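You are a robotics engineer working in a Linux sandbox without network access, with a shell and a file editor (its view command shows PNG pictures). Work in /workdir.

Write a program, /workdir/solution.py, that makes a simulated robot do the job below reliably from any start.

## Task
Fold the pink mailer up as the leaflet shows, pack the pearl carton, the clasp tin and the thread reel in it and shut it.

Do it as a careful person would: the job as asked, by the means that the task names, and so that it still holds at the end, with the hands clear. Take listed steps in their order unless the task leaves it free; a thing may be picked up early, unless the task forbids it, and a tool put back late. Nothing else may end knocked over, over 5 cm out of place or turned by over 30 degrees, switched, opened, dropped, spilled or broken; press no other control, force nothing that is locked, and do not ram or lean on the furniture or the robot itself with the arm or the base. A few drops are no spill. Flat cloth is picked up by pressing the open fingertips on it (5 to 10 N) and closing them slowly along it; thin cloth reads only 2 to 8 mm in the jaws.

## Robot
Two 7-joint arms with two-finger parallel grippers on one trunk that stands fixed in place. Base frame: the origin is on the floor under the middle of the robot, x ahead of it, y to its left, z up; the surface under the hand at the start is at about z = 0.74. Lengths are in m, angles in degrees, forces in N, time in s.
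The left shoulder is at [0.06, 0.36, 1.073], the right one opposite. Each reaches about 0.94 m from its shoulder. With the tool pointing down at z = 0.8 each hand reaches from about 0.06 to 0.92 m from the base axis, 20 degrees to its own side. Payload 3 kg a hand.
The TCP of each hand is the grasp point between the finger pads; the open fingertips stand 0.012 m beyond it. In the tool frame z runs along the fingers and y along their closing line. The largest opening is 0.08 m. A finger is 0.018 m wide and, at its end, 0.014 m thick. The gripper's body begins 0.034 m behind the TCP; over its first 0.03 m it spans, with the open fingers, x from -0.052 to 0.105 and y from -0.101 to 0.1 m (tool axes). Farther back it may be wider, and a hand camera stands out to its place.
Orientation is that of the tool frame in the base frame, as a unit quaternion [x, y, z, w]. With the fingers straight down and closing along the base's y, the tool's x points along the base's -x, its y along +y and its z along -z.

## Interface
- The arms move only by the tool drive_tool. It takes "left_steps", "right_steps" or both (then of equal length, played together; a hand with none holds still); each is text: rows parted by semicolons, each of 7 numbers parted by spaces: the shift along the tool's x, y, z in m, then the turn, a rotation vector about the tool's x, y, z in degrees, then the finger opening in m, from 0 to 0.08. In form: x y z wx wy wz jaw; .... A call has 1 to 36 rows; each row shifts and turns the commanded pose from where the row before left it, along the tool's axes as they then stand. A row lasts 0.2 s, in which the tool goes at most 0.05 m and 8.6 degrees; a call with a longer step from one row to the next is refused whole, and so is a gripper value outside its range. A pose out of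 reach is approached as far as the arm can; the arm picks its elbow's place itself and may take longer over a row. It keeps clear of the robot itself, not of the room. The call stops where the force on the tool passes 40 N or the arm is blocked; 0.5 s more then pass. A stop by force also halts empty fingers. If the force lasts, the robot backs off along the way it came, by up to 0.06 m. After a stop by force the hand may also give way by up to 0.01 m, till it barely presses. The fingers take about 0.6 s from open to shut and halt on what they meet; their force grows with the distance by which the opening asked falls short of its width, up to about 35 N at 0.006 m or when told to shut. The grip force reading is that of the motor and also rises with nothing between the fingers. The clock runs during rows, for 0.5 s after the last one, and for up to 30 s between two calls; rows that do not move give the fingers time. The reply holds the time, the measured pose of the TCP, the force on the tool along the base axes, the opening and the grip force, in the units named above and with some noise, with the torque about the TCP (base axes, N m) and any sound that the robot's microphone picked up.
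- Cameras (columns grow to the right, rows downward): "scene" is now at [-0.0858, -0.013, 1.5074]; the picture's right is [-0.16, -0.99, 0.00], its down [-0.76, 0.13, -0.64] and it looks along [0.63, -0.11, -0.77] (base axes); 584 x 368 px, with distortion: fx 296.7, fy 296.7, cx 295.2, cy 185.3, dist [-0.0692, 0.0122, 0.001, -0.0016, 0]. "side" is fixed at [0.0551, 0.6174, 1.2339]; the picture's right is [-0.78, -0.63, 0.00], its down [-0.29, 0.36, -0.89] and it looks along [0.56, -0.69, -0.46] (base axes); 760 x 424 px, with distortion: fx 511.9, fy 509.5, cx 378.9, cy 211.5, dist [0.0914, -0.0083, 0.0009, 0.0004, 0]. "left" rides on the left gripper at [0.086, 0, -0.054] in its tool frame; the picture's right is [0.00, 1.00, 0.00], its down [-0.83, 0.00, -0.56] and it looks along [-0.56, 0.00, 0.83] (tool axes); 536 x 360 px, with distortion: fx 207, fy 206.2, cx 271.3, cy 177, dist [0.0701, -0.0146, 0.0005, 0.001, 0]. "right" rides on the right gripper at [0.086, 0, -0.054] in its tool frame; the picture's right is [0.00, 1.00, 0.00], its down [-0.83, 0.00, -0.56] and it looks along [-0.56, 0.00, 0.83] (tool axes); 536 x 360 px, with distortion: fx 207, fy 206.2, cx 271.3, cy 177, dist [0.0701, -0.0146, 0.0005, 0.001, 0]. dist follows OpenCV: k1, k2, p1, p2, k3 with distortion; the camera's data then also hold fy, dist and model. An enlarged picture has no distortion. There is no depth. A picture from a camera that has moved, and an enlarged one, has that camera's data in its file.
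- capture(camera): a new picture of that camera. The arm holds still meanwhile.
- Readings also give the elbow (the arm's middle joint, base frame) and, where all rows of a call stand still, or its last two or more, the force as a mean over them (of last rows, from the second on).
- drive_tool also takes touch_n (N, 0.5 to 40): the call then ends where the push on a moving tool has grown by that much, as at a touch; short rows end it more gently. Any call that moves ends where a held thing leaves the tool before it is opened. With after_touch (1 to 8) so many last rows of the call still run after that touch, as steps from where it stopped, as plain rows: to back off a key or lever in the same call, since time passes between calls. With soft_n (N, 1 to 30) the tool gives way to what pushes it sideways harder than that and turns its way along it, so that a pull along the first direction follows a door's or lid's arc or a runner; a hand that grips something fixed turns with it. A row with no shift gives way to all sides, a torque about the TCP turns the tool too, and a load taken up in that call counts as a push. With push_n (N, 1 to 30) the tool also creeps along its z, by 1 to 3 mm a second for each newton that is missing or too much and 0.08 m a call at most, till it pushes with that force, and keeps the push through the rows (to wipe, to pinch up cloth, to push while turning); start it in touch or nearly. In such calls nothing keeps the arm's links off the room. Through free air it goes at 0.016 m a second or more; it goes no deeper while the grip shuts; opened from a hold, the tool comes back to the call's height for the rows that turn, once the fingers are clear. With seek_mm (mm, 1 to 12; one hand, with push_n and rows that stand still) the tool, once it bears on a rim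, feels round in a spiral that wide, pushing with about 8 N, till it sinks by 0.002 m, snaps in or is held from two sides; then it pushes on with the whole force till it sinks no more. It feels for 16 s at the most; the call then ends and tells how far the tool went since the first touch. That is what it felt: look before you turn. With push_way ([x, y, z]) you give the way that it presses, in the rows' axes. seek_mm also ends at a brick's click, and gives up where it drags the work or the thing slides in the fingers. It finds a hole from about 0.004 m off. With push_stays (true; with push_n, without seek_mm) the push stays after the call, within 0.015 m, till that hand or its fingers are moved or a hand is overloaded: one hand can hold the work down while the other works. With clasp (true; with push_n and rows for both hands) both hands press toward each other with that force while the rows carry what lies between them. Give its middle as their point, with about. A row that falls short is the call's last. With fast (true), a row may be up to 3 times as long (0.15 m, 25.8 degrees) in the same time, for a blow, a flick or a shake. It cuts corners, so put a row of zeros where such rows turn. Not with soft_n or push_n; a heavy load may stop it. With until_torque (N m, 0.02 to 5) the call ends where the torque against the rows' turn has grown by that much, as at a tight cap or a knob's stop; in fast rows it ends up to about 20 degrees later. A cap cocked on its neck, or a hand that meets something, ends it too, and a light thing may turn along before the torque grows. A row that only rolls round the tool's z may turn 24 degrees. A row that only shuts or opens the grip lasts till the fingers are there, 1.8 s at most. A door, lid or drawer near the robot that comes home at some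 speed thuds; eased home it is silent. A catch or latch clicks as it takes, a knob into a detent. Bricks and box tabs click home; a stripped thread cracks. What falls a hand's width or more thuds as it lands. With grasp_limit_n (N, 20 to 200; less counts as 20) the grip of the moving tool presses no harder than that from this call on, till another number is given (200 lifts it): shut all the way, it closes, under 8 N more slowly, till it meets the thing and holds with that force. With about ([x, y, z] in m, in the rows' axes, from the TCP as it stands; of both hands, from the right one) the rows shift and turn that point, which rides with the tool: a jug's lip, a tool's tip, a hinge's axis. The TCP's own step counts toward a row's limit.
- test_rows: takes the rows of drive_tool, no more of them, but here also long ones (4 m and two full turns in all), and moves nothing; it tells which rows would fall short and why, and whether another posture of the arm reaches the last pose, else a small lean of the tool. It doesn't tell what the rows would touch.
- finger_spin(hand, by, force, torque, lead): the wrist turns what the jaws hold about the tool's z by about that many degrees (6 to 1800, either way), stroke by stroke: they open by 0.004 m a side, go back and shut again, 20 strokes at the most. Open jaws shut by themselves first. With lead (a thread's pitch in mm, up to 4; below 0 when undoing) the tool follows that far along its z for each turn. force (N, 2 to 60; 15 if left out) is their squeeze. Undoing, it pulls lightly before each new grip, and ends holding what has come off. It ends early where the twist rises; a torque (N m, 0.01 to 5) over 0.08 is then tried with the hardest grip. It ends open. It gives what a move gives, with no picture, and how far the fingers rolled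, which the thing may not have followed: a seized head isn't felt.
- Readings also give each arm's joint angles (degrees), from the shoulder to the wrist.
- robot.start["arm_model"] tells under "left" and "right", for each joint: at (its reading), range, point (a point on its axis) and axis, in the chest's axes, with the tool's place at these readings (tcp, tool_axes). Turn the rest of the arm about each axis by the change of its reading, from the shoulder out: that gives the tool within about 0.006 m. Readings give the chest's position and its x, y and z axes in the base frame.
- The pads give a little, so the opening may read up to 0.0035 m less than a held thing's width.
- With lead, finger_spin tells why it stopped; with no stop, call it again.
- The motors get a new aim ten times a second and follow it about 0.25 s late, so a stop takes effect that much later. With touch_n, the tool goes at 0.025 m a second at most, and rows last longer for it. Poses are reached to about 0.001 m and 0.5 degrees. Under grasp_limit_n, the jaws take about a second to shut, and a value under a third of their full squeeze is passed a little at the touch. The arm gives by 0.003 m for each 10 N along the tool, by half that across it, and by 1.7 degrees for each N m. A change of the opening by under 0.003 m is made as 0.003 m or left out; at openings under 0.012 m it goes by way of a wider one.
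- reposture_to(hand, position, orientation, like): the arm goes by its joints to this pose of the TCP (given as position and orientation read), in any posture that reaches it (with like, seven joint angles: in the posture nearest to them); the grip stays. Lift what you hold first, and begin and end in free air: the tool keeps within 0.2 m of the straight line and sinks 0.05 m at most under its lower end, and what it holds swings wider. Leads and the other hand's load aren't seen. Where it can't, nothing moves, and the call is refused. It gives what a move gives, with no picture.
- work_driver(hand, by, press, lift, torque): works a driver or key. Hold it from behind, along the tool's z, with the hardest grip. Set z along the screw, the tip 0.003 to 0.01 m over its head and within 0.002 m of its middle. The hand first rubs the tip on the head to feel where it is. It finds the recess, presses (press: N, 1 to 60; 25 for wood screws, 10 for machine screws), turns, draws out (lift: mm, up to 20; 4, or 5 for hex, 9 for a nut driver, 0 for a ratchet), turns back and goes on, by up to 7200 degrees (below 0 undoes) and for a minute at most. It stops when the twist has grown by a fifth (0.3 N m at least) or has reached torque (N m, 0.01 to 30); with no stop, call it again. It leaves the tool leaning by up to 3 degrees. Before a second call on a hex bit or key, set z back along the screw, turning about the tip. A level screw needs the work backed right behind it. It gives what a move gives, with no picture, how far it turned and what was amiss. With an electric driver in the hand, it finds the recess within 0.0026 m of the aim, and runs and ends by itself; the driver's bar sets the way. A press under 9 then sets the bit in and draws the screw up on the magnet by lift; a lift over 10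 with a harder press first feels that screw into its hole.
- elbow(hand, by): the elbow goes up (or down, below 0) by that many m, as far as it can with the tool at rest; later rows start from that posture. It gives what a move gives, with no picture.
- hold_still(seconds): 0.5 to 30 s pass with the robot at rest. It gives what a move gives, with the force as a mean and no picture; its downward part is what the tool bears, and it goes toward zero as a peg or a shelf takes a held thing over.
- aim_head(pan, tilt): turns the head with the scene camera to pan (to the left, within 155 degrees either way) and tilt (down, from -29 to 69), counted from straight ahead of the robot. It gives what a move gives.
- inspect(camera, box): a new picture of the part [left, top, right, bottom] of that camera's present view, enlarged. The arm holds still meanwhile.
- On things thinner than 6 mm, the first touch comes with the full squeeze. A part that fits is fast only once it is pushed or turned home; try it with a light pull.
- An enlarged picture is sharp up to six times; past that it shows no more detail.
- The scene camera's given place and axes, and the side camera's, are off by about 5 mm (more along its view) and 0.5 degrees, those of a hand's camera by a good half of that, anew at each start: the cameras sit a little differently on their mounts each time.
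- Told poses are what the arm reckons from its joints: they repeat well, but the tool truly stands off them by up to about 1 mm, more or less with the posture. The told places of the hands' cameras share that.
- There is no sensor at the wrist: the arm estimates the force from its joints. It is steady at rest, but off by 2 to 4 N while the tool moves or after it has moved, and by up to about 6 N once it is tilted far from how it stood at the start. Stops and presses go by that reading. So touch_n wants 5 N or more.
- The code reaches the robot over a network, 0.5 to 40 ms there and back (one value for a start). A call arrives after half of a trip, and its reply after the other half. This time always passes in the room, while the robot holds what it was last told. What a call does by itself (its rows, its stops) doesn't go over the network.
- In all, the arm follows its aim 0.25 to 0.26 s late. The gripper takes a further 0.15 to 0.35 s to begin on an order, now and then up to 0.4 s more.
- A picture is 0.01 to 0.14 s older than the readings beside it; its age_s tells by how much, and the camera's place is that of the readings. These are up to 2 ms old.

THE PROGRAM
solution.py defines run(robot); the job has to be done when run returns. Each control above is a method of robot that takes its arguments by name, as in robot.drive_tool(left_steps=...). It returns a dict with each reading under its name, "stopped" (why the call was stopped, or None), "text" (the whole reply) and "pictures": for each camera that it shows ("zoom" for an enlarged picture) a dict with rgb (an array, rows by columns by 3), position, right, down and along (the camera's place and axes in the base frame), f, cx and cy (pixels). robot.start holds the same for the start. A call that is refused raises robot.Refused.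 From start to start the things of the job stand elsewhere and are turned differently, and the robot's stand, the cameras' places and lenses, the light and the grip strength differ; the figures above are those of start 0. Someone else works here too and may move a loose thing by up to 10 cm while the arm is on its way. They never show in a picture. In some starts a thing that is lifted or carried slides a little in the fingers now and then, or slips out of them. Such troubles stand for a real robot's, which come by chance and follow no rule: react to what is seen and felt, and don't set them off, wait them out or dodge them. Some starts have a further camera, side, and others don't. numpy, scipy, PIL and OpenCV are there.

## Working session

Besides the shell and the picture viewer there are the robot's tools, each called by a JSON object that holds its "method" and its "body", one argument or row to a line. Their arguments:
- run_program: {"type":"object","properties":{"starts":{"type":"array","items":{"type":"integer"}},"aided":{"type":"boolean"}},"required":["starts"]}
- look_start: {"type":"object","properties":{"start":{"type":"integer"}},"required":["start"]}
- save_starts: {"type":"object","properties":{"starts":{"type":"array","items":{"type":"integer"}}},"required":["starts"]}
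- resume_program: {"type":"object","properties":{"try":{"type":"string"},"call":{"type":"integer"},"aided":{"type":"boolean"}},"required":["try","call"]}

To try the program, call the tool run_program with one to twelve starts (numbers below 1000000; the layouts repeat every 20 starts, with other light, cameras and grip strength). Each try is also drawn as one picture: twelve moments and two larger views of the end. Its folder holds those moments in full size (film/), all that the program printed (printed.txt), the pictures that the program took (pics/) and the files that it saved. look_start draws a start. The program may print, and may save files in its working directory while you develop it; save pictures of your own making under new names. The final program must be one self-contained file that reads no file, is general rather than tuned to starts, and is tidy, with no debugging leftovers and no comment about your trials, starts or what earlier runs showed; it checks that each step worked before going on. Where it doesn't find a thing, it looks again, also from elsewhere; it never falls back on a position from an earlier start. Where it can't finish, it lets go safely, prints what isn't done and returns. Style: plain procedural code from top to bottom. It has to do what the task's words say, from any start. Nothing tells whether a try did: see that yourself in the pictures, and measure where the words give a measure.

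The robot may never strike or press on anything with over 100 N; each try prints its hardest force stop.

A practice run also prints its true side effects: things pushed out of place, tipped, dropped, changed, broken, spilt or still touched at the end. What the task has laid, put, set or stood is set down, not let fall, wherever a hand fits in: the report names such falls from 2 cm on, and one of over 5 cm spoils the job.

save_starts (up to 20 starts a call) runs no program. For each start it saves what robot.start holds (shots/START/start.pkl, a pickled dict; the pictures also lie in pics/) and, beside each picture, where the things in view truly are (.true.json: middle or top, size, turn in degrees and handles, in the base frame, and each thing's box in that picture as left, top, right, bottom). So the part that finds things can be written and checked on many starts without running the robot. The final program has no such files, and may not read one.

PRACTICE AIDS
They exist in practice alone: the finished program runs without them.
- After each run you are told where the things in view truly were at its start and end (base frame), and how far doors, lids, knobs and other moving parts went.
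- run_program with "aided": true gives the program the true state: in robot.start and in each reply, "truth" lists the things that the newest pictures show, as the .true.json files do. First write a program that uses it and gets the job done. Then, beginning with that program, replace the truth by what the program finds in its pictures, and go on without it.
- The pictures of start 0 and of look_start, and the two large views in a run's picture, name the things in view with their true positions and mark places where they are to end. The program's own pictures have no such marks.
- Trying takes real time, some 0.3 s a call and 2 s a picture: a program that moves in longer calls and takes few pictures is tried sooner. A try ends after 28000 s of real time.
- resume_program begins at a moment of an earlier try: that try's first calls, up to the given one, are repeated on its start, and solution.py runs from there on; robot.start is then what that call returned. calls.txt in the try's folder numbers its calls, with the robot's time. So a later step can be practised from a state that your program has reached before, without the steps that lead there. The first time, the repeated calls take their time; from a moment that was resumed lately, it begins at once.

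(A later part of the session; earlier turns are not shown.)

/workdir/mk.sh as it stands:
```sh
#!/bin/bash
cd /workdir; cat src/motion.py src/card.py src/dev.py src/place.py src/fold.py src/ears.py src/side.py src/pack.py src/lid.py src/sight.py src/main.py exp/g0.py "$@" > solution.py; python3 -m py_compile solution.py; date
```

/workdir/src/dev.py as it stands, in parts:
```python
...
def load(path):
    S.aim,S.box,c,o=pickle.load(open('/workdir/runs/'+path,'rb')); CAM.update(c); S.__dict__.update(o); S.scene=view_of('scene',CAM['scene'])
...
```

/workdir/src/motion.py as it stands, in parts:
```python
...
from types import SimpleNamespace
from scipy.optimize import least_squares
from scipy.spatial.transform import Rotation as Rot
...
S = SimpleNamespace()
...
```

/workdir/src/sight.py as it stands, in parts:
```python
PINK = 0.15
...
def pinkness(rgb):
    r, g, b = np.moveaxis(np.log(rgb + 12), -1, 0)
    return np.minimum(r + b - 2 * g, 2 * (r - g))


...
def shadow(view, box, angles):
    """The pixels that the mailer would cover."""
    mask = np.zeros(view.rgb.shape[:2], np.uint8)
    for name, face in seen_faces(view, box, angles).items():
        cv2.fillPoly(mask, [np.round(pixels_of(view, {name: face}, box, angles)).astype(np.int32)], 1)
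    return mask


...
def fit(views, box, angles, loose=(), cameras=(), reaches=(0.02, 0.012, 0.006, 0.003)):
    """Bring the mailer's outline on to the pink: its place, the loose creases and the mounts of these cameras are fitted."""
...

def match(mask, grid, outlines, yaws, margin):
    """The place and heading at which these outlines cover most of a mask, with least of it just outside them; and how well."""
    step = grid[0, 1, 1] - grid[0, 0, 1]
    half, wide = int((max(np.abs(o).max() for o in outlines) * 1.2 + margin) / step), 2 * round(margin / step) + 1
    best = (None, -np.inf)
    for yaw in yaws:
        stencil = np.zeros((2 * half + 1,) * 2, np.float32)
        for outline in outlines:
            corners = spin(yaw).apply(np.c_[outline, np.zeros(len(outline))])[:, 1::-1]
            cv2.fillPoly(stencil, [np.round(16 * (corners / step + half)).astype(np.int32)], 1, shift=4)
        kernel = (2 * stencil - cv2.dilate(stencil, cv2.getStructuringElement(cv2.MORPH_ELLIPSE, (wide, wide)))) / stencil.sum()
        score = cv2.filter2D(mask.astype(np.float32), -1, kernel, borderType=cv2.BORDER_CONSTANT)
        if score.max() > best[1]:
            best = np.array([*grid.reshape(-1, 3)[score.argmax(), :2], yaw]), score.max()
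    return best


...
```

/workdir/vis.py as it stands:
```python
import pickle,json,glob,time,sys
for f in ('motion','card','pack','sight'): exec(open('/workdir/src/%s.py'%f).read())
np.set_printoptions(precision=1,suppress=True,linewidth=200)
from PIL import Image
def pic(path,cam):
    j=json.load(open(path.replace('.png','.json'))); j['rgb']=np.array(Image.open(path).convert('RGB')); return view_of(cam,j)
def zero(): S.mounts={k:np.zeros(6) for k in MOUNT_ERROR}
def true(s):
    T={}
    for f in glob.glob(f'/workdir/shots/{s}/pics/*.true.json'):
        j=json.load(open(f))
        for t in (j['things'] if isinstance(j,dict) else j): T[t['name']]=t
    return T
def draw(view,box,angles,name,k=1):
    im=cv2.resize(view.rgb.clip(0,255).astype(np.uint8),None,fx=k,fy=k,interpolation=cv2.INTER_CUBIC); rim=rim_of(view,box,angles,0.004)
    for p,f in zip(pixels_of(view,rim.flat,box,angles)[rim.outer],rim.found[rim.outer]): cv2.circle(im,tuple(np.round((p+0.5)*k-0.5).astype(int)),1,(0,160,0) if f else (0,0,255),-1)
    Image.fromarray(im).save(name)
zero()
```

```bash
cd /workdir && python3 - <<'E'
def sub(f,a,b):
    s=open(f).read(); assert a in s,(f,a); open(f,'w').write(s.replace(a,b,1))
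sub('src/motion.py','import least_squares','import least_squares, minimize')
sub('src/sight.py','def match(','''def overlay(view, box, angles, loose):
    """Shift and bend the mailer till it covers most of the pink and least else. This is rough, but finds it from afar."""
    gain = 2.0 * (pinkness(view.rgb) > PINK) - 1

    def unpack(x):
        return box + x[:3] * (0.02, 0.02, 8), {**angles, **{n: angles.get(n, 0) + 12 * v for n, v in zip(loose, x[3:])}}

    def cost(x):
        return x[3:] @ x[3:] * 20 - gain[shadow(view, *unpack(x)) > 0].sum()
    x = np.zeros(3 + len(loose))
    for size in (1, -0.5):
        simplex = x + size * np.eye(len(x) + 1, len(x), -1)
        x = minimize(cost, x, method='Nelder-Mead', options=dict(initial_simplex=simplex, xatol=0.05, fatol=np.inf, maxfev=250)).x
    return unpack(x)


def match(''')
E
cat > /tmp/t.py <<'E'
exec(open('/workdir/vis.py').read())
def st(run,n):
    a,b,c,o=pickle.load(open(f'runs/{run}/state_{n}.pkl','rb')); S.mounts=o['mounts']; return b,o['angles']
rng=np.random.default_rng(0)
done=lambda s:{s+' '+p:90 for p in ('outer','top','inner','front ear','back ear')}
B={'front':89,'back':89}
for run,state,p,ang,loose,tb in (('088_start10','lid','170',{'front':74,'back':76},['back','lid'],(0.408,0.21,-86)),('088_start10','front','093',{'front':54},[],(0.484,0.167,-89)),('088_start10','ear1','195',{'front':76,'back':72,'left back ear':74},['back','lid','left back ear'],(0.517,0.198,-90)),
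   ('085_start0','ear1','165',{'front':76,'back':72,'left back ear':74},['back','lid','left back ear'],(0.491,0.199,-90)),('085_start0','right','226',{**B,**done('right'),'left back ear':74},['lid'],(0.493,0.199,-91)),('085_start0','packed','317',{**B,**done('right'),**done('left')},['lid'],(0.492,0.196,-91)),('085_start0','shut','372',{**B,**done('right'),**done('left'),'lid':50,'tuck':60,'left wing':96,'right wing':96},['lid'],(0.502,0.196,-93))):
    st(run,state); v=pic(f'runs/{run}/pics/{p}_zoom.png','scene'); print(run,state)
    for k in range(3):
        d=np.array([0.017,0,-4]) if k==0 else np.r_[rng.normal(size=2),0]; 
        if k: d=d/np.linalg.norm(d)*0.1+[0,0,rng.uniform(-20,20)]
        t=time.time(); b,a=overlay(v,tb+d,ang,loose); b2,a2,sh=fit([v],b,a,loose,reaches=(0.008,0.005,0.003))
        print('  ',(b-tb)*[1000,1000,1],[round(a[n]) for n in loose],'->',(b2-tb)*[1000,1000,1],[round(a2[n]) for n in loose],'%.2f %.0fs'%(sh,time.time()-t))
E
python3 /tmp/t.py
```

```text
088_start10 lid
   [-0.5 -0.4  0.2] [79, 0] -> [-0.2 -0.5  0.3] [79, 0] 0.85 1s
   [-0.4 -0.5  0. ] [81, -2] -> [-0.2 -0.5  0.3] [79, 0] 0.85 1s
   [-0.6 -0.1  0.1] [75, 5] -> [-0.2 -0.5  0.3] [79, 0] 0.85 1s
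088_start10 front
   [0.4 0.6 0.1] [] -> [1.4 1.1 0.1] [] 0.91 0s
   [ 0.1  0.9 -0. ] [] -> [1.4 1.1 0.1] [] 0.91 0s
   [0.3 0.4 0.2] [] -> [1.4 1.1 0.1] [] 0.91 0s
088_start10 ear1
   [-1.6  0.9  0.2] [73, -1, 44] -> [-0.3  0.8  0.2] [74, -1, 38] 0.84 1s
   [-1.2  5.6  0.7] [43, -12, 44] -> [-0.3  1.5  0.2] [75, -42, -2] 0.72 1s
   [-0.5  4.2  0.1] [87, -42, 46] -> [-0.3  1.9  0.2] [88, -46, 42] 0.73 1s
085_start0 ear1
   [-1.2 -1.8 -0.3] [70, -5, 73] -> [-0.7 -1.6 -0.3] [68, -2, 74] 0.85 1s
   [-0.5 -1.7 -0.6] [69, -5, 74] -> [-0.7 -1.6 -0.2] [68, -1, 74] 0.85 1s
   [-0.7 -1.8 -0.3] [71, -6, 72] -> [-0.7 -1.6 -0.3] [68, -2, 74] 0.85 1s
085_start0 right
   [ 0.  -1.2  0.4] [0] -> [-2.1 -1.7 -0.3] [-1] 0.82 0s
   [-0.4 -2.1  0.3] [0] -> [-2.1 -1.6 -0.4] [-1] 0.83 1s
   [-0.7  1.1  0.8] [-79] -> [-0.4 -1.5  0.3] [-79] 0.67 0s
085_start0 packed
   [ 0.  -0.4  0.3] [2] -> [-0.3 -0.5 -0.2] [1] 0.79 0s
   [-3.4  0.7  4. ] [-79] -> [-0.4 -0.3  0.1] [-81] 0.62 0s
   [-0.3 -0.4  0.1] [1] -> [-0.4 -0.5 -0.2] [1] 0.77 1s
085_start0 shut
   [-0.8 -0.5  0.5] [57] -> [-0.5 -1.3  0.1] [56] 0.76 0s
   [-1.9 -1.1 -1. ] [56] -> [-0.4 -1.3  0.1] [56] 0.76 0s
   [-1.6 -0.9 -0. ] [57] -> [-0.4 -1.3  0.1] [56] 0.75 0s
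```

```bash
cd /workdir && cat mk.sh && wc -l src/*.py && cat src/motion.py src/card.py
```

```text
#!/bin/bash
cd /workdir; cat src/motion.py src/card.py src/dev.py src/place.py src/fold.py src/ears.py src/side.py src/pack.py src/lid.py src/sight.py src/main.py exp/g0.py "$@" > solution.py; python3 -m py_compile solution.py; date
   36 src/card.py
   84 src/dev.py
   48 src/ears.py
  124 src/fold.py
   90 src/lid.py
  120 src/main.py
  258 src/motion.py
   95 src/pack.py
   43 src/place.py
  111 src/side.py
  238 src/sight.py
 1247 total
import re
import numpy as np
import cv2
from types import SimpleNamespace
from scipy.optimize import least_squares, minimize
from scipy.spatial.transform import Rotation as Rot

TABLE = 0.74
CARD = 0.003
TIP = 0.012
HALF = 0.0087
HANDS = ('left', 'right')
SHOULDER = {'left': np.array([0.06, 0.36]), 'right': np.array([0.06, -0.36])}
SIDE = {'left': -1, 'right': 1}
MIDDLE_HEADING = {'left': -240, 'right': -90}
S = SimpleNamespace()


class Trouble(Exception):
    pass


def sd(a):
    return np.sin(np.radians(a))


def cd(a):
    return np.cos(np.radians(a))


def wrap(a):
    return (a + 180) % 360 - 180


def spin(yaw):
    return Rot.from_euler('z', yaw, degrees=True)


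def to_base(p):
    """Mailer frame (origin under the base's middle, x to the right wall, y to the lid) to base frame."""
    return np.array([S.box[0], S.box[1], TABLE]) + spin(S.box[2]).apply(p)


def to_box(p):
    return spin(-S.box[2]).apply(np.asarray(p) - [S.box[0], S.box[1], TABLE])


def turn_of(angles):
    """Tool turn from the heading of its camera side, its lean to that side and its lean to its +y side."""
    az, tx, ty = angles
    return Rot.from_euler('ZYX', [az, tx, 180 + ty], degrees=True)


def angles_of(turn, near):
    az, tx, ty = turn.as_euler('ZYX', degrees=True)
    return np.array([near + wrap(az - near), tx, wrap(ty - 180)])


def pose(point, az, tx=0, ty=0, jaw=0.0, on=(0, 0)):
    """Pose that brings the fingertips' point `on` (tool x, y) to a point of the base frame."""
    return SimpleNamespace(p=np.array(point, float), a=np.array([az, tx, ty], float), jaw=jaw,
                           on=np.array([on[0], on[1], on[2] if len(on) > 2 else TIP]))


def at(point, az, tx=0, ty=0, jaw=0.0, on=(0, 0)):
    """The same, with point and heading in the mailer's frame."""
    return pose(to_base(point), az + S.box[2], tx, ty, jaw, on)


def tcp_of(q):
    turn = turn_of(q.a)
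    return q.p - turn.apply(q.on), turn


def measured(hand):
    return np.array(S.now[hand + '_position']), Rot.from_quat(S.now[hand + '_orientation'])


def felt(hand):
    """Where the point of the last pose truly stands, in the base frame."""
    p, turn = measured(hand)
    return p + turn.apply(S.aim[hand].on)


def gap(hand):
    return S.now[hand + '_finger_gap']


def resync(hand):
    p, turn = measured(hand)
    old = S.aim[hand]
    S.aim[hand] = pose(p + turn.apply(old.on), *angles_of(turn, old.a[0]), old.jaw, old.on)


def shifted(hand, by=(0, 0, 0), jaw=None):
    """The hand's present pose, shifted in the mailer's frame."""
    q = S.aim[hand]
    return pose(q.p + spin(S.box[2]).apply(by), *q.a, q.jaw if jaw is None else jaw, q.on)


def turned(q, about, by):
    """A pose turned about a point of the mailer's frame, by a rotation vector (degrees) in that frame."""
    turn, centre = Rot.from_rotvec(spin(S.box[2]).apply(by), degrees=True), to_base(about)
    return pose(centre + turn.apply(q.p - centre), *angles_of(turn * turn_of(q.a), q.a[0]), q.jaw, q.on)


def seen_from(q, on):
    return pose(q.p + turn_of(q.a).apply(on - q.on), *q.a, q.jaw, on)


def unwound(hand, q):
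    """The same pose, with its heading counted so that this arm's wrist can turn to it."""
    middle = MIDDLE_HEADING[hand]
    return pose(q.p, middle + wrap(q.a[0] - middle), *q.a[1:], q.jaw, q.on)


def between(a, b, f):
    return pose(a.p + (b.p - a.p) * f, *(a.a + (b.a - a.a) * f), a.jaw + (b.jaw - a.jaw) * f, b.on)


def rows_of(a, poses):
    rows = []
    p, turn = tcp_of(a)
    for q in poses:
        p2, turn2 = tcp_of(q)
        step = [*turn.inv().apply(p2 - p), *(turn.inv() * turn2).as_rotvec(degrees=True), np.clip(q.jaw, 0, 0.08)]
        rows.append(' '.join('%.6f' % v for v in step))
        p, turn = p2, turn2
    return ';'.join(rows)


def go(ways, v=0.03, w=7, rest=0, slack=0.011, **options):
    """Drive one or both hands through their lists of poses; v (m) and w (degrees) are the most per row."""
    ways = {h: way if isinstance(way, list) else [way] for h, way in ways.items()}
    last = {h: S.aim[h] for h in ways}
    plan = {h: [] for h in ways}
    for i in range(max(map(len, ways.values()))):
        goal = {h: unwound(h, way[min(i, len(way) - 1)]) for h, way in ways.items()}
        last = {h: seen_from(last[h], goal[h].on) for h in ways}
        n = max(max(np.linalg.norm(goal[h].p - last[h].p) / v, np.abs(goal[h].a - last[h].a).sum() / w) for h in ways)
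        n = int(n + 0.999) or 1
        for h in ways:
            plan[h] += [between(last[h], goal[h], k / n) for k in range(1, n + 1)]
        last = goal
    for h in ways:
        plan[h] += [last[h]] * rest
    while plan[h]:
        play(plan, slack, options)


def play(plan, slack, options):
    """Send the first rows of a plan and strike them from it. Card that yields in the jaws stops a call, but does no harm."""
    S.now = S.robot.drive_tool(**{h + '_steps': rows_of(S.aim[h], way[:36]) for h, way in plan.items()}, **options)
    S.clicks += S.now['text'].count('click')
    stopped, rows = S.now['stopped'], max(map(len, plan.values()))
    if stopped and 'left the tool' in stopped and not S.carrying:
        done = min(int(re.search(r'row (\d+)', stopped + ' row 1')[1]), rows - 1)
        for h in HANDS:
            plan[h] = plan.get(h, [S.aim[h]] * rows)[done:]
            resync(h)
        return
    short = [line for line in S.now['text'].split('\n') if 'out of reach' in line]
    for h, way in plan.items():
        S.aim[h], plan[h] = way[:36][-1], way[36:]
        if np.linalg.norm(felt(h) - S.aim[h].p) > slack:
            short.append('the %s hand fell short' % h)
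    if stopped or short:
        for h in HANDS if stopped else plan:
            resync(h)
        raise Trouble(stopped or short[0])


def bear(hand, force):
    """Lower the hand till it presses with about this force."""
    for _ in range(3):
        missing = force - S.now[hand + '_contact_force'][2]
        if missing > 1.5:
            go({hand: shifted(hand, (0, 0, -min(missing / 3000, 0.006)))}, v=0.002, rest=3, slack=0.02)


def trim(*hands):
    """In free air, draw the reckoned pose toward the measured one, so that small errors don't add up."""
    for hand in hands:
        S.aim[hand].p += 0.5 * (felt(hand) - S.aim[hand].p)


def travel(ways, **options):
    go(ways, **options)
    trim(*ways)


def arm_at(hand, joints):
    """Where the joints' axes and the tool stand at these joint angles."""
    model = S.model[hand]
    turn, shift, points = np.eye(3), np.array(S.now['chest position']), []
    for point, axis, angle in zip(model['point'], model['axis'], np.radians(np.subtract(joints, model['at']))):
        points.append(turn @ point + shift)
        turn = turn @ Rot.from_rotvec(np.multiply(axis, angle)).as_matrix()
        shift = points[-1] - turn @ point
    return np.array(points), turn @ model['tcp'] + shift, Rot.from_matrix(turn @ np.transpose(model['tool_axes']))


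def posture(hand, q, wide):
    """Joint angles for a pose, with the forearm hardly twisted and the elbow swung outward by about `wide` degrees."""
    p, turn = tcp_of(q)
    low, high = np.transpose(S.model[hand]['range'])

    def misfit(joints):
        points, tcp, axes = arm_at(hand, joints)
        span, elbow = points[4] - points[0], points[3] - points[0]
        out = np.cross(span, [0, 0, 1]) / np.linalg.norm(span[:2])
        swivel = np.degrees(np.arctan2(SIDE[hand] * elbow @ out, elbow @ np.cross(out, span) / np.linalg.norm(span)))
        return [*(tcp - p) * 500, *(axes * turn.inv()).as_rotvec() * 100, (swivel - wide) / 15, joints[4] / 45, joints[2] / 200]

    bearing = np.degrees(np.arctan2(*(p[:2] - SHOULDER[hand])[::-1]))
    guess = [SIDE[hand] * bearing - wide, 25, wide, 130, 0, 40, SIDE[hand] * (bearing - q.a[0] - 180)]
    return least_squares(misfit, np.clip(guess, low + 10, high - 10), bounds=(low + 8, high - 8)).x


def swing(hand, q, wide=20):
    """Go through free air by the joints, and arrive with the elbow clear of the other arm and the wrist unwound."""
    q = unwound(hand, q)
    p, turn = tcp_of(q)
    for more in (0, -20, 20, None):
        if more is None:
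            raise Trouble('the %s arm finds no way' % hand)
        try:
            like = posture(hand, q, wide + more).tolist()
            S.now = S.robot.reposture_to(hand=hand, position=p.tolist(), orientation=turn.as_quat().tolist(), like=like)
            break
        except S.robot.Refused:
            log('REFUSED', hand, np.round(like)); continue
    S.aim[hand] = pose(q.p, *q.a, S.aim[hand].jaw, q.on)
    if S.now['stopped'] or np.linalg.norm(felt(hand) - q.p) > 0.006:
        resync(hand)
        raise Trouble(S.now['stopped'] or 'the %s arm did not get there' % hand)


def reach(hand, q, wide=20):
    """Swing to a pose near the mailer, coming from the hand's own side."""
    swing(hand, pose(q.p + (0, -0.14 * SIDE[hand], 0.02), *q.a, q.jaw, q.on), wide)
    swing(hand, q, wide)


def park(*hands):
    for hand in hands:
        q = pose((0.5, {'left': 0.62, 'right': -0.2}[hand], 0.98), MIDDLE_HEADING[hand])
        if np.linalg.norm(S.aim[hand].p - q.p) > 0.02:
            swing(hand, q)


def begin(robot):
    S.robot, S.now, S.model = robot, robot.start, robot.start['arm_model']
    S.box, S.angles, S.clicks, S.carrying = np.array([0.5, 0.2, -90.0]), {}, 0, False
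    S.mounts = {'scene': np.zeros(6), 'right': np.zeros(6)}
    S.aim = {h: pose((0, 0, 0), -180, jaw=gap(h)) for h in HANDS}
    for h in HANDS:
        resync(h)

def mirrored(half):
    return half + [(-x, y) for x, y in reversed(half)]


def blank_panels():
    """The blank: for each panel its parent, a point and the axis of its crease, and its outline when flat."""
    panels = {'base': (None, None, None, mirrored([(0.088, -0.054), (0.088, 0.054)])),
              'front': ('base', (0, -0.054), (-1, 0), mirrored([(0.0848, -0.054), (0.0848, -0.117), (0.011, -0.117), (0.006, -0.107)])),
              'back': ('base', (0, 0.054), (1, 0), mirrored([(0.0848, 0.054), (0.0848, 0.117)])),
              'lid': ('back', (0, 0.117), (1, 0), mirrored([(0.077, 0.117), (0.077, 0.2216)])),
              'tuck': ('lid', (0, 0.2216), (1, 0), mirrored([(0.072, 0.2216), (0.072, 0.26), (0.066, 0.273), (0.054, 0.278)]))}
    for side, s in SIDE.items():
        def add(name, parent, outline):
            panels[side + ' ' + name] = (parent, (s * outline[0][0], 0), (0, -s), [(s * x, y) for x, y in outline])
        add('outer', 'base', [(0.088, -0.054), (0.1512, -0.054), (0.1512, 0.054), (0.088, 0.054)])
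        add('top', side + ' outer', [(0.1512, -0.051), (0.1582, -0.051), (0.1582, 0.051), (0.1512, 0.051)])
        add('inner', side + ' top', [(0.1582, -0.05), (0.2175, -0.05), (0.2175, 0.05), (0.1582, 0.05)])
        add('wing', 'lid', [(0.077, 0.12), (0.1305, 0.163), (0.1305, 0.195), (0.077, 0.218)])
        for wall, k in (('front', -1), ('back', 1)):
            add(wall + ' ear', wall, [(0.0848, 0.058 * k), (0.1345, 0.058 * k), (0.1345, 0.099 * k), (0.11, 0.115 * k), (0.0848, 0.115 * k)])
    return panels


PANELS = blank_panels()


def folded(name, points, angles):
    """Where points of a panel (flat x, y and maybe the way out of its outer face) stand when the creases are at these angles."""
    points = np.atleast_2d(np.array(points, float))
    points = np.c_[points[:, :2], -points[:, 2] if points.shape[1] > 2 else np.zeros(len(points))]
    while name != 'base':
        parent, crease, axis, _ = PANELS[name]
        turn = Rot.from_rotvec(np.multiply([*axis, 0], angles.get(name, 0)), degrees=True)
        points, name = turn.apply(points - [*crease, 0]) + [*crease, 0], parent
    return points + [0, 0, CARD / 2]
```

```bash
cd /workdir && cat src/dev.py src/place.py src/fold.py src/ears.py
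```

```text
import pickle, traceback
np.set_printoptions(precision=1, suppress=True, linewidth=200)
def log(*a):
    with open('log.txt','a') as f: print(*a,file=f)
def truth():
    t=S.now.get('truth',[])
    return {x['name']:x for x in (t['things'] if isinstance(t,dict) else t)}
SEEN={}
def part(n): return truth().get('pink mailer '+n)
def ang(n):
    t=part(n); return t['now'] if t else float('nan')
def true_box():
    m=truth()['pink mailer']; yaw=m['yaw']
    return np.array([m['centre'][0],m['centre'][1],yaw],float)
def angs():
    T=truth(); o=[]
    for n,t in T.items():
        if 'moves' in t and abs(t['now'])>1.5 and not (abs(t['now']-90)<1.2 and ('ear' in n or 'outer' in n)) and not ('wing' in n and -8<t['now']<0): o.append(''.join(w[0] for w in n.split()[2:]).upper()+'=%.0f'%t['now'])
    m=T.get('pink mailer')
    if m: o.append('M(%.0f %.0f %.0f y%.0f t%s)'%(*to_box(m['centre'])*1000,wrap(m['yaw']-S.box[2]),m['tilt']))
    return ' '.join(sorted(o))
def status(tag='',hands='lr'):
    s='%-8s'%tag
    for h in HANDS:
        if h[0] in hands:
            s+=' %s[%.1f %.1f %.1f] F[%.0f %.0f %.0f]'%(h[0],*to_box(felt(h))*1000,*spin(-S.box[2]).apply(S.now[h+'_contact_force']))
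            if gap(h)>0.0005: s+=' g%.1f'%(gap(h)*1000)
    ex=[l for l in S.now['text'].split('\n') if l and not l.startswith(('clock','left_','right_','chest','head pan','left joints allow','right joints allow','stopped in','stops so far'))]
    log(s,angs(),' / '.join(ex)[:200])
def proj(cam,P):
    d=np.atleast_2d(P)-cam['position']; z=d@cam['along']; x=d@cam['right']/z; y=d@cam['down']/z
    if 'dist' in cam:
        k1,k2,p1,p2,k3=cam['dist']; r2=x*x+y*y; f=1+r2*(k1+r2*(k2+r2*k3))
        x,y=x*f+2*p1*x*y+p2*(r2+2*x*x),y*f+p1*(r2+2*y*y)+2*p2*x*y
    return np.c_[cam['f']*x+cam['cx'],cam.get('fy',cam['f'])*y+cam['cy']]
CAM={}
def shot(cam,p=None,r=0.2):
    if p is None or cam not in CAM or cam in HANDS:
        r_=S.robot.capture(camera=cam); CAM[cam]=r_['pictures'][cam]; S.now=dict(S.now,truth=r_.get('truth',[]))
        if p is None: return CAM[cam]
    c=CAM[cam]; P=to_base(p); u=proj(c,P)[0]; s=c['f']*r/((P-c['position'])@c['along']); h,w=c['rgb'].shape[:2]
    box=[int(max(0,u[0]-s)),int(max(0,u[1]-s*h/w)),int(min(w,u[0]+s)),int(min(h,u[1]+s*h/w))]
    r_=S.robot.inspect(camera=cam,box=box); return r_['pictures']['zoom']
def save(name):
    pickle.dump((S.aim,S.box,{k:{a:b for a,b in v.items()} for k,v in CAM.items()},{k:v for k,v in S.__dict__.items() if k not in('robot','now','aim','box','model','scene')}),open('state_%s.pkl'%name,'wb')); log('SAVED',name,'clock',S.now['clock'])
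def load(path):
    S.aim,S.box,c,o=pickle.load(open('/workdir/runs/'+path,'rb')); CAM.update(c); S.__dict__.update(o); S.scene=view_of('scene',CAM['scene'])
def run(robot):
    if 'arm_model' not in robot.start: robot.start['arm_model']=pickle.load(open('/workdir/shots/0/start.pkl','rb'))['arm_model']
    begin(robot)
    for k in ('scene','side'):
        if k in robot.start.get('pictures',{}): CAM[k]=robot.start['pictures'][k]
    try: job()
    except Trouble as e:
        log('TROUBLE',str(e)[:220],[f.name+':%d'%f.lineno for f in traceback.extract_tb(e.__traceback__)][1:-1]); status('abort'); joints(); [shot(c,(0,0,0.05),0.3) for c in CAM if c not in HANDS]
    except Exception:
        log(traceback.format_exc()[-600:])
import re
def probe(ways):
    ways={h:[unwound(h,q) for q in (w if isinstance(w,list) else [w])] for h,w in ways.items()}
    n=max(map(len,ways.values())); ways={h:w+[w[-1]]*(n-len(w)) for h,w in ways.items()}
    try: t=S.robot.test_rows(**{h+'_steps':rows_of(S.aim[h],w) for h,w in ways.items()})['text']
    except S.robot.Refused as e: return 'REFUSED '+str(e)[:100]
    t=' / '.join(l for l in t.split('\n') if l and not l.startswith(('clock','left_','right_','chest','head pan','left joints allow','right joints allow')))
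    for a,b in (('the arm would meet','meets'),(' degrees','d'),('short by ',''),(' hand',''),('would fall short','short'),('approached as far as the arm can','')): t=t.replace(a,b)
    return t[:260]
_go=go
def go(ways,*a,**k):
    try: _go(ways,*a,**k)
    except Trouble as e:
        if 'fell short' in str(e) or 'out of reach' in str(e):
            log('PROBE',probe({h:(w[-1] if isinstance(w,list) else w) for h,w in ways.items()}),*[np.round(S.now[h+'_joint angles']) for h in ways])
        raise
_swing=swing
def swing(h,q,*a,**k):
    _swing(h,q,*a,**k); log('swing',h,np.round(S.now[h+'_joint angles']),'err',(felt(h)-q.p)*1000,angs())
def joints(): log('J',*[np.round(S.now[h+'_joint angles']).astype(int).tolist() for h in HANDS])

def compare(tag,share,angles,loose):
    S.now=dict(S.now,truth=S.last.get('truth',[]))
    try: e=true_box()-S.box; e[2]=wrap(e[2]); e=e*[1000,1000,1]
    except KeyError: e=None
    log('LOOK',tag,'%.2f'%share,S.box*[1000,1000,1],'err',e,*['%s %.0f/%.0f'%(''.join(w[0] for w in n.split()).upper(),angles[n],ang({'front':'front wall','back':'back wall','tuck':'tuck flap'}.get(n,n.replace('wing','lid wing')))) for n in loose])

PIVOT = np.array([0, 0.045, 0])
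DRAG_SPOTS = np.array([(x, y, 0) for x, y in (
    (0, 0), (0, -0.08), (0, 0.08), (0, 0.14), (0, 0.2), (-0.06, 0), (0.06, 0), (-0.12, 0), (0.12, 0), (-0.18, 0), (0.18, 0),
    (-0.07, -0.085), (0.07, -0.085), (-0.07, 0.085), (0.07, 0.085), (-0.06, 0.18), (0.06, 0.18))])


def spots_at(pivot, yaw):
    return np.array([*pivot, TABLE]) + spin(yaw).apply(DRAG_SPOTS - PIVOT)


def drag_stroke(pivot, yaw):
    """Slide the flat blank under two fingertip corners, till its pivot point and heading are as given."""
    start = to_base(PIVOT)[:2]
    steps = np.linspace(0, 1, 6)
    path = np.array([spots_at(start + f * (pivot - start), S.box[2] + f * (yaw - S.box[2])) for f in steps])
    risk = {}
    for h in HANDS:
        reach = np.linalg.norm(path[:, :, :2] - SHOULDER[h], axis=2)
        risk[h] = np.max([0.36 - reach, reach - 0.76, S.edge + 0.04 - path[:, :, 0], 0 * reach], axis=(0, 1))
    apart = (path[:, :, None, 1] - path[:, None, :, 1]).min(axis=0)
    score = np.minimum(apart, 0.24) - 10 * (risk['left'][:, None] + risk['right'][None, :])
    spot = dict(zip(HANDS, np.unravel_index(score.argmax(), score.shape)))
    side = {'left': 1, 'right': -1}
    corner = lambda h, k, z: pose(path[k, spot[h]] + [0, 0, z], 90 * side[h], 14, 14 * side[h], 0, (HALF, 0.012 * side[h]))
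    travel({h: corner(h, 0, 0.06) for h in HANDS}, v=0.045, w=8)
    go({h: corner(h, 0, 0.007) for h in HANDS}, v=0.012)
    go({h: corner(h, 0, 0) for h in HANDS}, v=0.003)
    go({h: [corner(h, k, 0) for k in range(1, len(steps))] for h in HANDS}, v=0.018)
    unpress(*HANDS, by=0.06)


def place_blank(pivot, yaw):
    for stroke in range(10):
        find_mailer()
        shift, turn = pivot - to_base(PIVOT)[:2], wrap(yaw - S.box[2])
        if np.linalg.norm(shift) < 0.015 and abs(turn) < 4:
            return
        if np.linalg.norm(shift) > 0.04:
            turn = 0
        turn /= np.ceil(abs(turn) / 50 + 1e-6)
        drag_stroke(pivot, S.box[2] + turn)
    raise Trouble('the blank could not be slid into place')

WALL = 0.063


def press(hand, x, y, az, tx=0, ty=0, jaw=0.0, on=(0, 0), over=0.004):
    """Come down on the flat card and press it to the table."""
    travel({hand: at((x, y, 0.03), az, tx, ty, jaw, on)})
    go({hand: at((x, y, 0.007), az, tx, ty, jaw, on)}, v=0.008)
    go({hand: at((x, y, CARD - over), az, tx, ty, jaw, on)}, v=0.003)


def unpress(*hands, by=0.03):
    go({h: [shifted(h, (0, 0, 0.008)), shifted(h, (0, 0, by))] for h in hands}, v=0.012)


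def outer_face(r, angle):
    """How far out from its crease and how high a point of a raised panel's outer face stands."""
    return r * cd(angle) + CARD / 2 * sd(angle), r * sd(angle) + CARD / 2 * (1 - cd(angle))


def raise_front_wall():
    """The wall hangs over the table's edge: a slanted finger takes it from below and bends it well past upright."""
    finger = lambda out, z, lean, up=0: at((0.04, -0.054 - out, z), -90, lean, -15, on=(-HALF, -0.012, TIP - up))
    lean = lambda a: np.interp(a, (30, 90), (18, 23))
    arc = lambda a: finger(*outer_face(0.05, a), lean(a)) if a > 75 else finger(*outer_face(WALL - 0.002, a), lean(a), 0.013)
    holder = dict(az=90, tx=26, jaw=0.04, on=(HALF, 0))
    swing('right', finger(WALL + 0.02, 0.1, 18), -10)
    swing('left', at((0.02, 0.02, 0.12), **holder), 35)
    press('left', 0.02, -0.01, **holder)
    go({'right': [finger(WALL + 0.02, 0, 18, 0.013), finger(WALL + 0.004, 0, 18, 0.013)]}, v=0.015)
    go({'right': [arc(a) for a in range(0, 111, 10)]}, v=0.006, rest=10)
    status('a110')
    go({'right': [arc(a) for a in range(100, 69, -10)] + [finger(0.045, 0.045, 18), finger(0.05, 0.1, 18)]}, v=0.012)
    unpress('left', by=0.1)


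def on_front(grip, angle=90, jaw=0.0, by=(0, 0, 0), r=None):
    """The fingers astride the front wall, which stands at this angle."""
    s = SIDE[grip.hand]
    q = turned(at((grip.x * s, -0.054, CARD / 2 + (r or grip.r)), 90 - 90 * s, grip.lean, 0, jaw), (0, -0.054, CARD / 2), (90 - angle, 0, 0))
    q.p += spin(S.box[2]).apply(by)
    return q


def take_front(hand, angle, r, lean=0):
    """Pinch the front wall, which leans out at this angle, and set it upright."""
    grip = SimpleNamespace(hand=hand, x=0.04, r=r, lean=lean)
    slant = max(angle, 72)
    low = r * sd(angle) / sd(slant)
    ahead = (0, low * cd(slant) - r * cd(angle), 0)
    reach(hand, on_front(grip, slant, 0.06, ahead, 0.12))
    go({hand: on_front(grip, slant, 0.06, ahead, 0.09)}, v=0.01)
    go({hand: on_front(grip, slant, 0.06, ahead, low)}, v=0.015)
    go({hand: [on_front(grip, slant, 0.02, ahead, low), on_front(grip, slant, 0.012)]}, v=0.003)
    go({hand: on_front(grip, slant)}, rest=4)
    go({hand: on_front(grip)}, w=4, rest=2)
    status('up', hand[0])
    grip.r += 1.3 * (felt(hand)[2] - S.aim[hand].p[2]) - 0.002
    return grip


def leave_front(grip, angle=80):
    go({grip.hand: on_front(grip, angle)}, w=4)
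    go({grip.hand: on_front(grip, angle, 0.05)}, rest=3)
    go({grip.hand: on_front(grip, angle, 0.05, r=0.09)})


def set_front_crease():
    """Card springs back, so the wall is held well past upright for a while."""
    for angle, r, most, rest in ((52, 0.028, 116, 10), (66, 0.046, 129, 70)):
        grip = take_front('right', angle, r)
        go({'right': on_front(grip, most)}, w=3, rest=rest)
        status('most', 'r')
        leave_front(grip)
        status('rest', 'r')


def slide_by_front(grip, box):
    """Take the mailer along by its front wall."""
    start = S.box.copy()
    way = []
    for f in np.linspace(0, 1, 6)[1:]:
        S.box = start + f * (np.array(box) - start)
        way.append(on_front(grip, 88, by=(0, 0, 0.002)))
    go({grip.hand: way + [on_front(grip, 88)]}, v=0.015)


def start_back_crease(grip):
    """With the back wall held flat, the base is tilted up; laid down again, it leaves the lid standing off the table."""
    def tilted(b, jaw=0):
        return on_front(grip, 88 + 0.15 * b, jaw, (0, 0.108 * (1 - cd(b)), 0.108 * sd(b)))
    swing('left', at((-0.05, 0.1, 0.12), 90, 24, on=(HALF, 0)), 35)
    press('left', -0.05, 0.085, 90, 24, 0, 0.04, (HALF, 0))
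    go({'right': [tilted(b) for b in range(0, 49, 8)]}, v=0.006, rest=15)
    status('tilt')
    go({'right': [tilted(b) for b in (40, 32, 24, 18)]}, v=0.008)
    go({'right': tilted(18, 0.04)}, rest=3)
    go({'right': shifted('right', (0, 0, 0.08))})
    unpress('left', by=0.14)
    status('free')
    swing('right', at((0.17, 0.0, 0.14), 0, 28, on=(HALF, 0)))
    go({'right': at((0.151, -0.003, 0.05), 0, 28, on=(HALF, 0))})
    go({'right': at((0.151, -0.003, 0.0), 0, 28, on=(HALF, 0))}, v=0.004)
    status('down')


def raise_lid():
    """A slanted finger takes the lid by its far edge and bends the back wall well past upright."""
    def finger(r, angle, up=0):
        out, z = outer_face(r, angle)
        return at((0.02, 0.054 + out, z), 90, np.interp(angle, (20, 70), (22, 32)), on=(-HALF, 0, TIP - up))
    swing('left', moved(finger(0.28, 35, 0.02), 'left', 0.05, 0, 0))
    go({'left': finger(0.28, 35, 0.02)})
    go({'left': [finger(0.245, 7, 0.02), finger(0.222, 8, 0.02)]}, v=0.015)
    go({'left': [finger(0.222, a, 0.02) for a in range(12, 62, 7)] + [finger(0.2, a) for a in (70, 80, 90, 100)]}, v=0.012)
    status('a100')
    for r, a in ((0.17, 106), (0.13, 110), (0.09, 114), (0.09, 125), (0.09, 133), (0.09, 139)):
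        go({'left': finger(r, a)}, v=0.01)
    go({'left': finger(0.09, 139)}, rest=70)
    status('a139', 'l')
    go({'left': [finger(0.09, a) for a in (125, 112)] + [finger(0.2, 108)] + [finger(0.2, a) for a in (98, 88, 78, 68)] + [finger(0.28, 66)]}, v=0.012)
    status('back')
    unpress('right', by=0.1)
    go({'left': shifted('left', (-0.24, 0, 0)), 'right': shifted('right', (0.12, 0, 0.04))})

def other(hand):
    return HANDS[hand == 'left']


def sided(hand, point, az, tx=0, ty=0, jaw=0.0, on=(0, 0)):
    """A pose that is given for the right hand at the right side; mirrored for the left hand."""
    s = SIDE[hand]
    return at((s * point[0], point[1], point[2]), 90 + s * (az - 90), tx, s * ty, jaw, (on[0], s * on[1], *on[2:]))


def moved(q, hand, out, y, z):
    """A pose shifted out to the hand's own side, toward the lid and up."""
    return pose(q.p + spin(S.box[2]).apply((SIDE[hand] * out, y, z)), *q.a, q.jaw, q.on)


def touching(hand, panel, spot, angles, az, tx=0, ty=0, jaw=0.0, clear=0.0):
    """The fingertips' foremost corner on a spot of a panel's outer face (given for the right side)."""
    point, beyond = folded(panel, [(*spot, CARD / 2 + clear), (*spot, 1)], angles)
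    out = turn_of((az, tx, ty)).inv().apply(beyond - point)
    return sided(hand, point, az, tx, ty, jaw, (-np.sign(out[0]) * HALF, -np.sign(out[1]) * (0.012 + jaw / 2)))


def fold_ear(hand, wall, upright):
    """A slanted finger pushes the ear round, well past its place, and waits for the crease to set."""
    k = {'front': -1, 'back': 1}[wall]
    ear = 'right %s ear' % wall
    slants = {'front': ((-20, -22, -28, -35, -42), (28, 28, 29, 30, 30), (0, 0, -2, -5, -22)),
              'back': ((0, -20, -50, -58, -65), (33, 36, 33, 30, 31), (15, 0, -10, -13, -25))}[wall]

    def finger(angle, clear=0.0):
        slant = [np.interp(angle, (0, 30, 60, 90, 130), row) for row in slants]
        spot = np.interp(angle, (30, 90), (0.127, 0.121)), k * 0.094
        q = touching(hand, ear, spot, {wall: upright, ear: angle}, *slant, clear=clear)
        if wall == 'back':
            q.jaw, q.on[1] = 0.044, -0.022 * SIDE[hand]
        return q

    most = 136 if upright > 85 else 140
    start, end = finger(0, 0.01 if upright > 85 else 0.022), finger(80)
    swing(hand, moved(start, hand, 0.08, 0, 0.08))
    go({hand: [moved(start, hand, 0.06, 0, 0.05), moved(start, hand, 0.03, 0, 0.01), start, finger(0, 0.005)]}, v=0.015)
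    go({hand: [finger(a) for a in range(0, 91, 15)]}, v=0.008)
    go({hand: [finger(a) for a in np.linspace(100, most, 5)]}, v=0.006, rest=40)
    status('most', '')
    go({hand: [finger(120), finger(105), finger(92), end]}, v=0.008)
    go({hand: [moved(end, hand, 0.01, -0.01, 0.035), moved(end, hand, 0.08, -0.05, 0.07)]}, v=0.015)
    status('rest', '')
```

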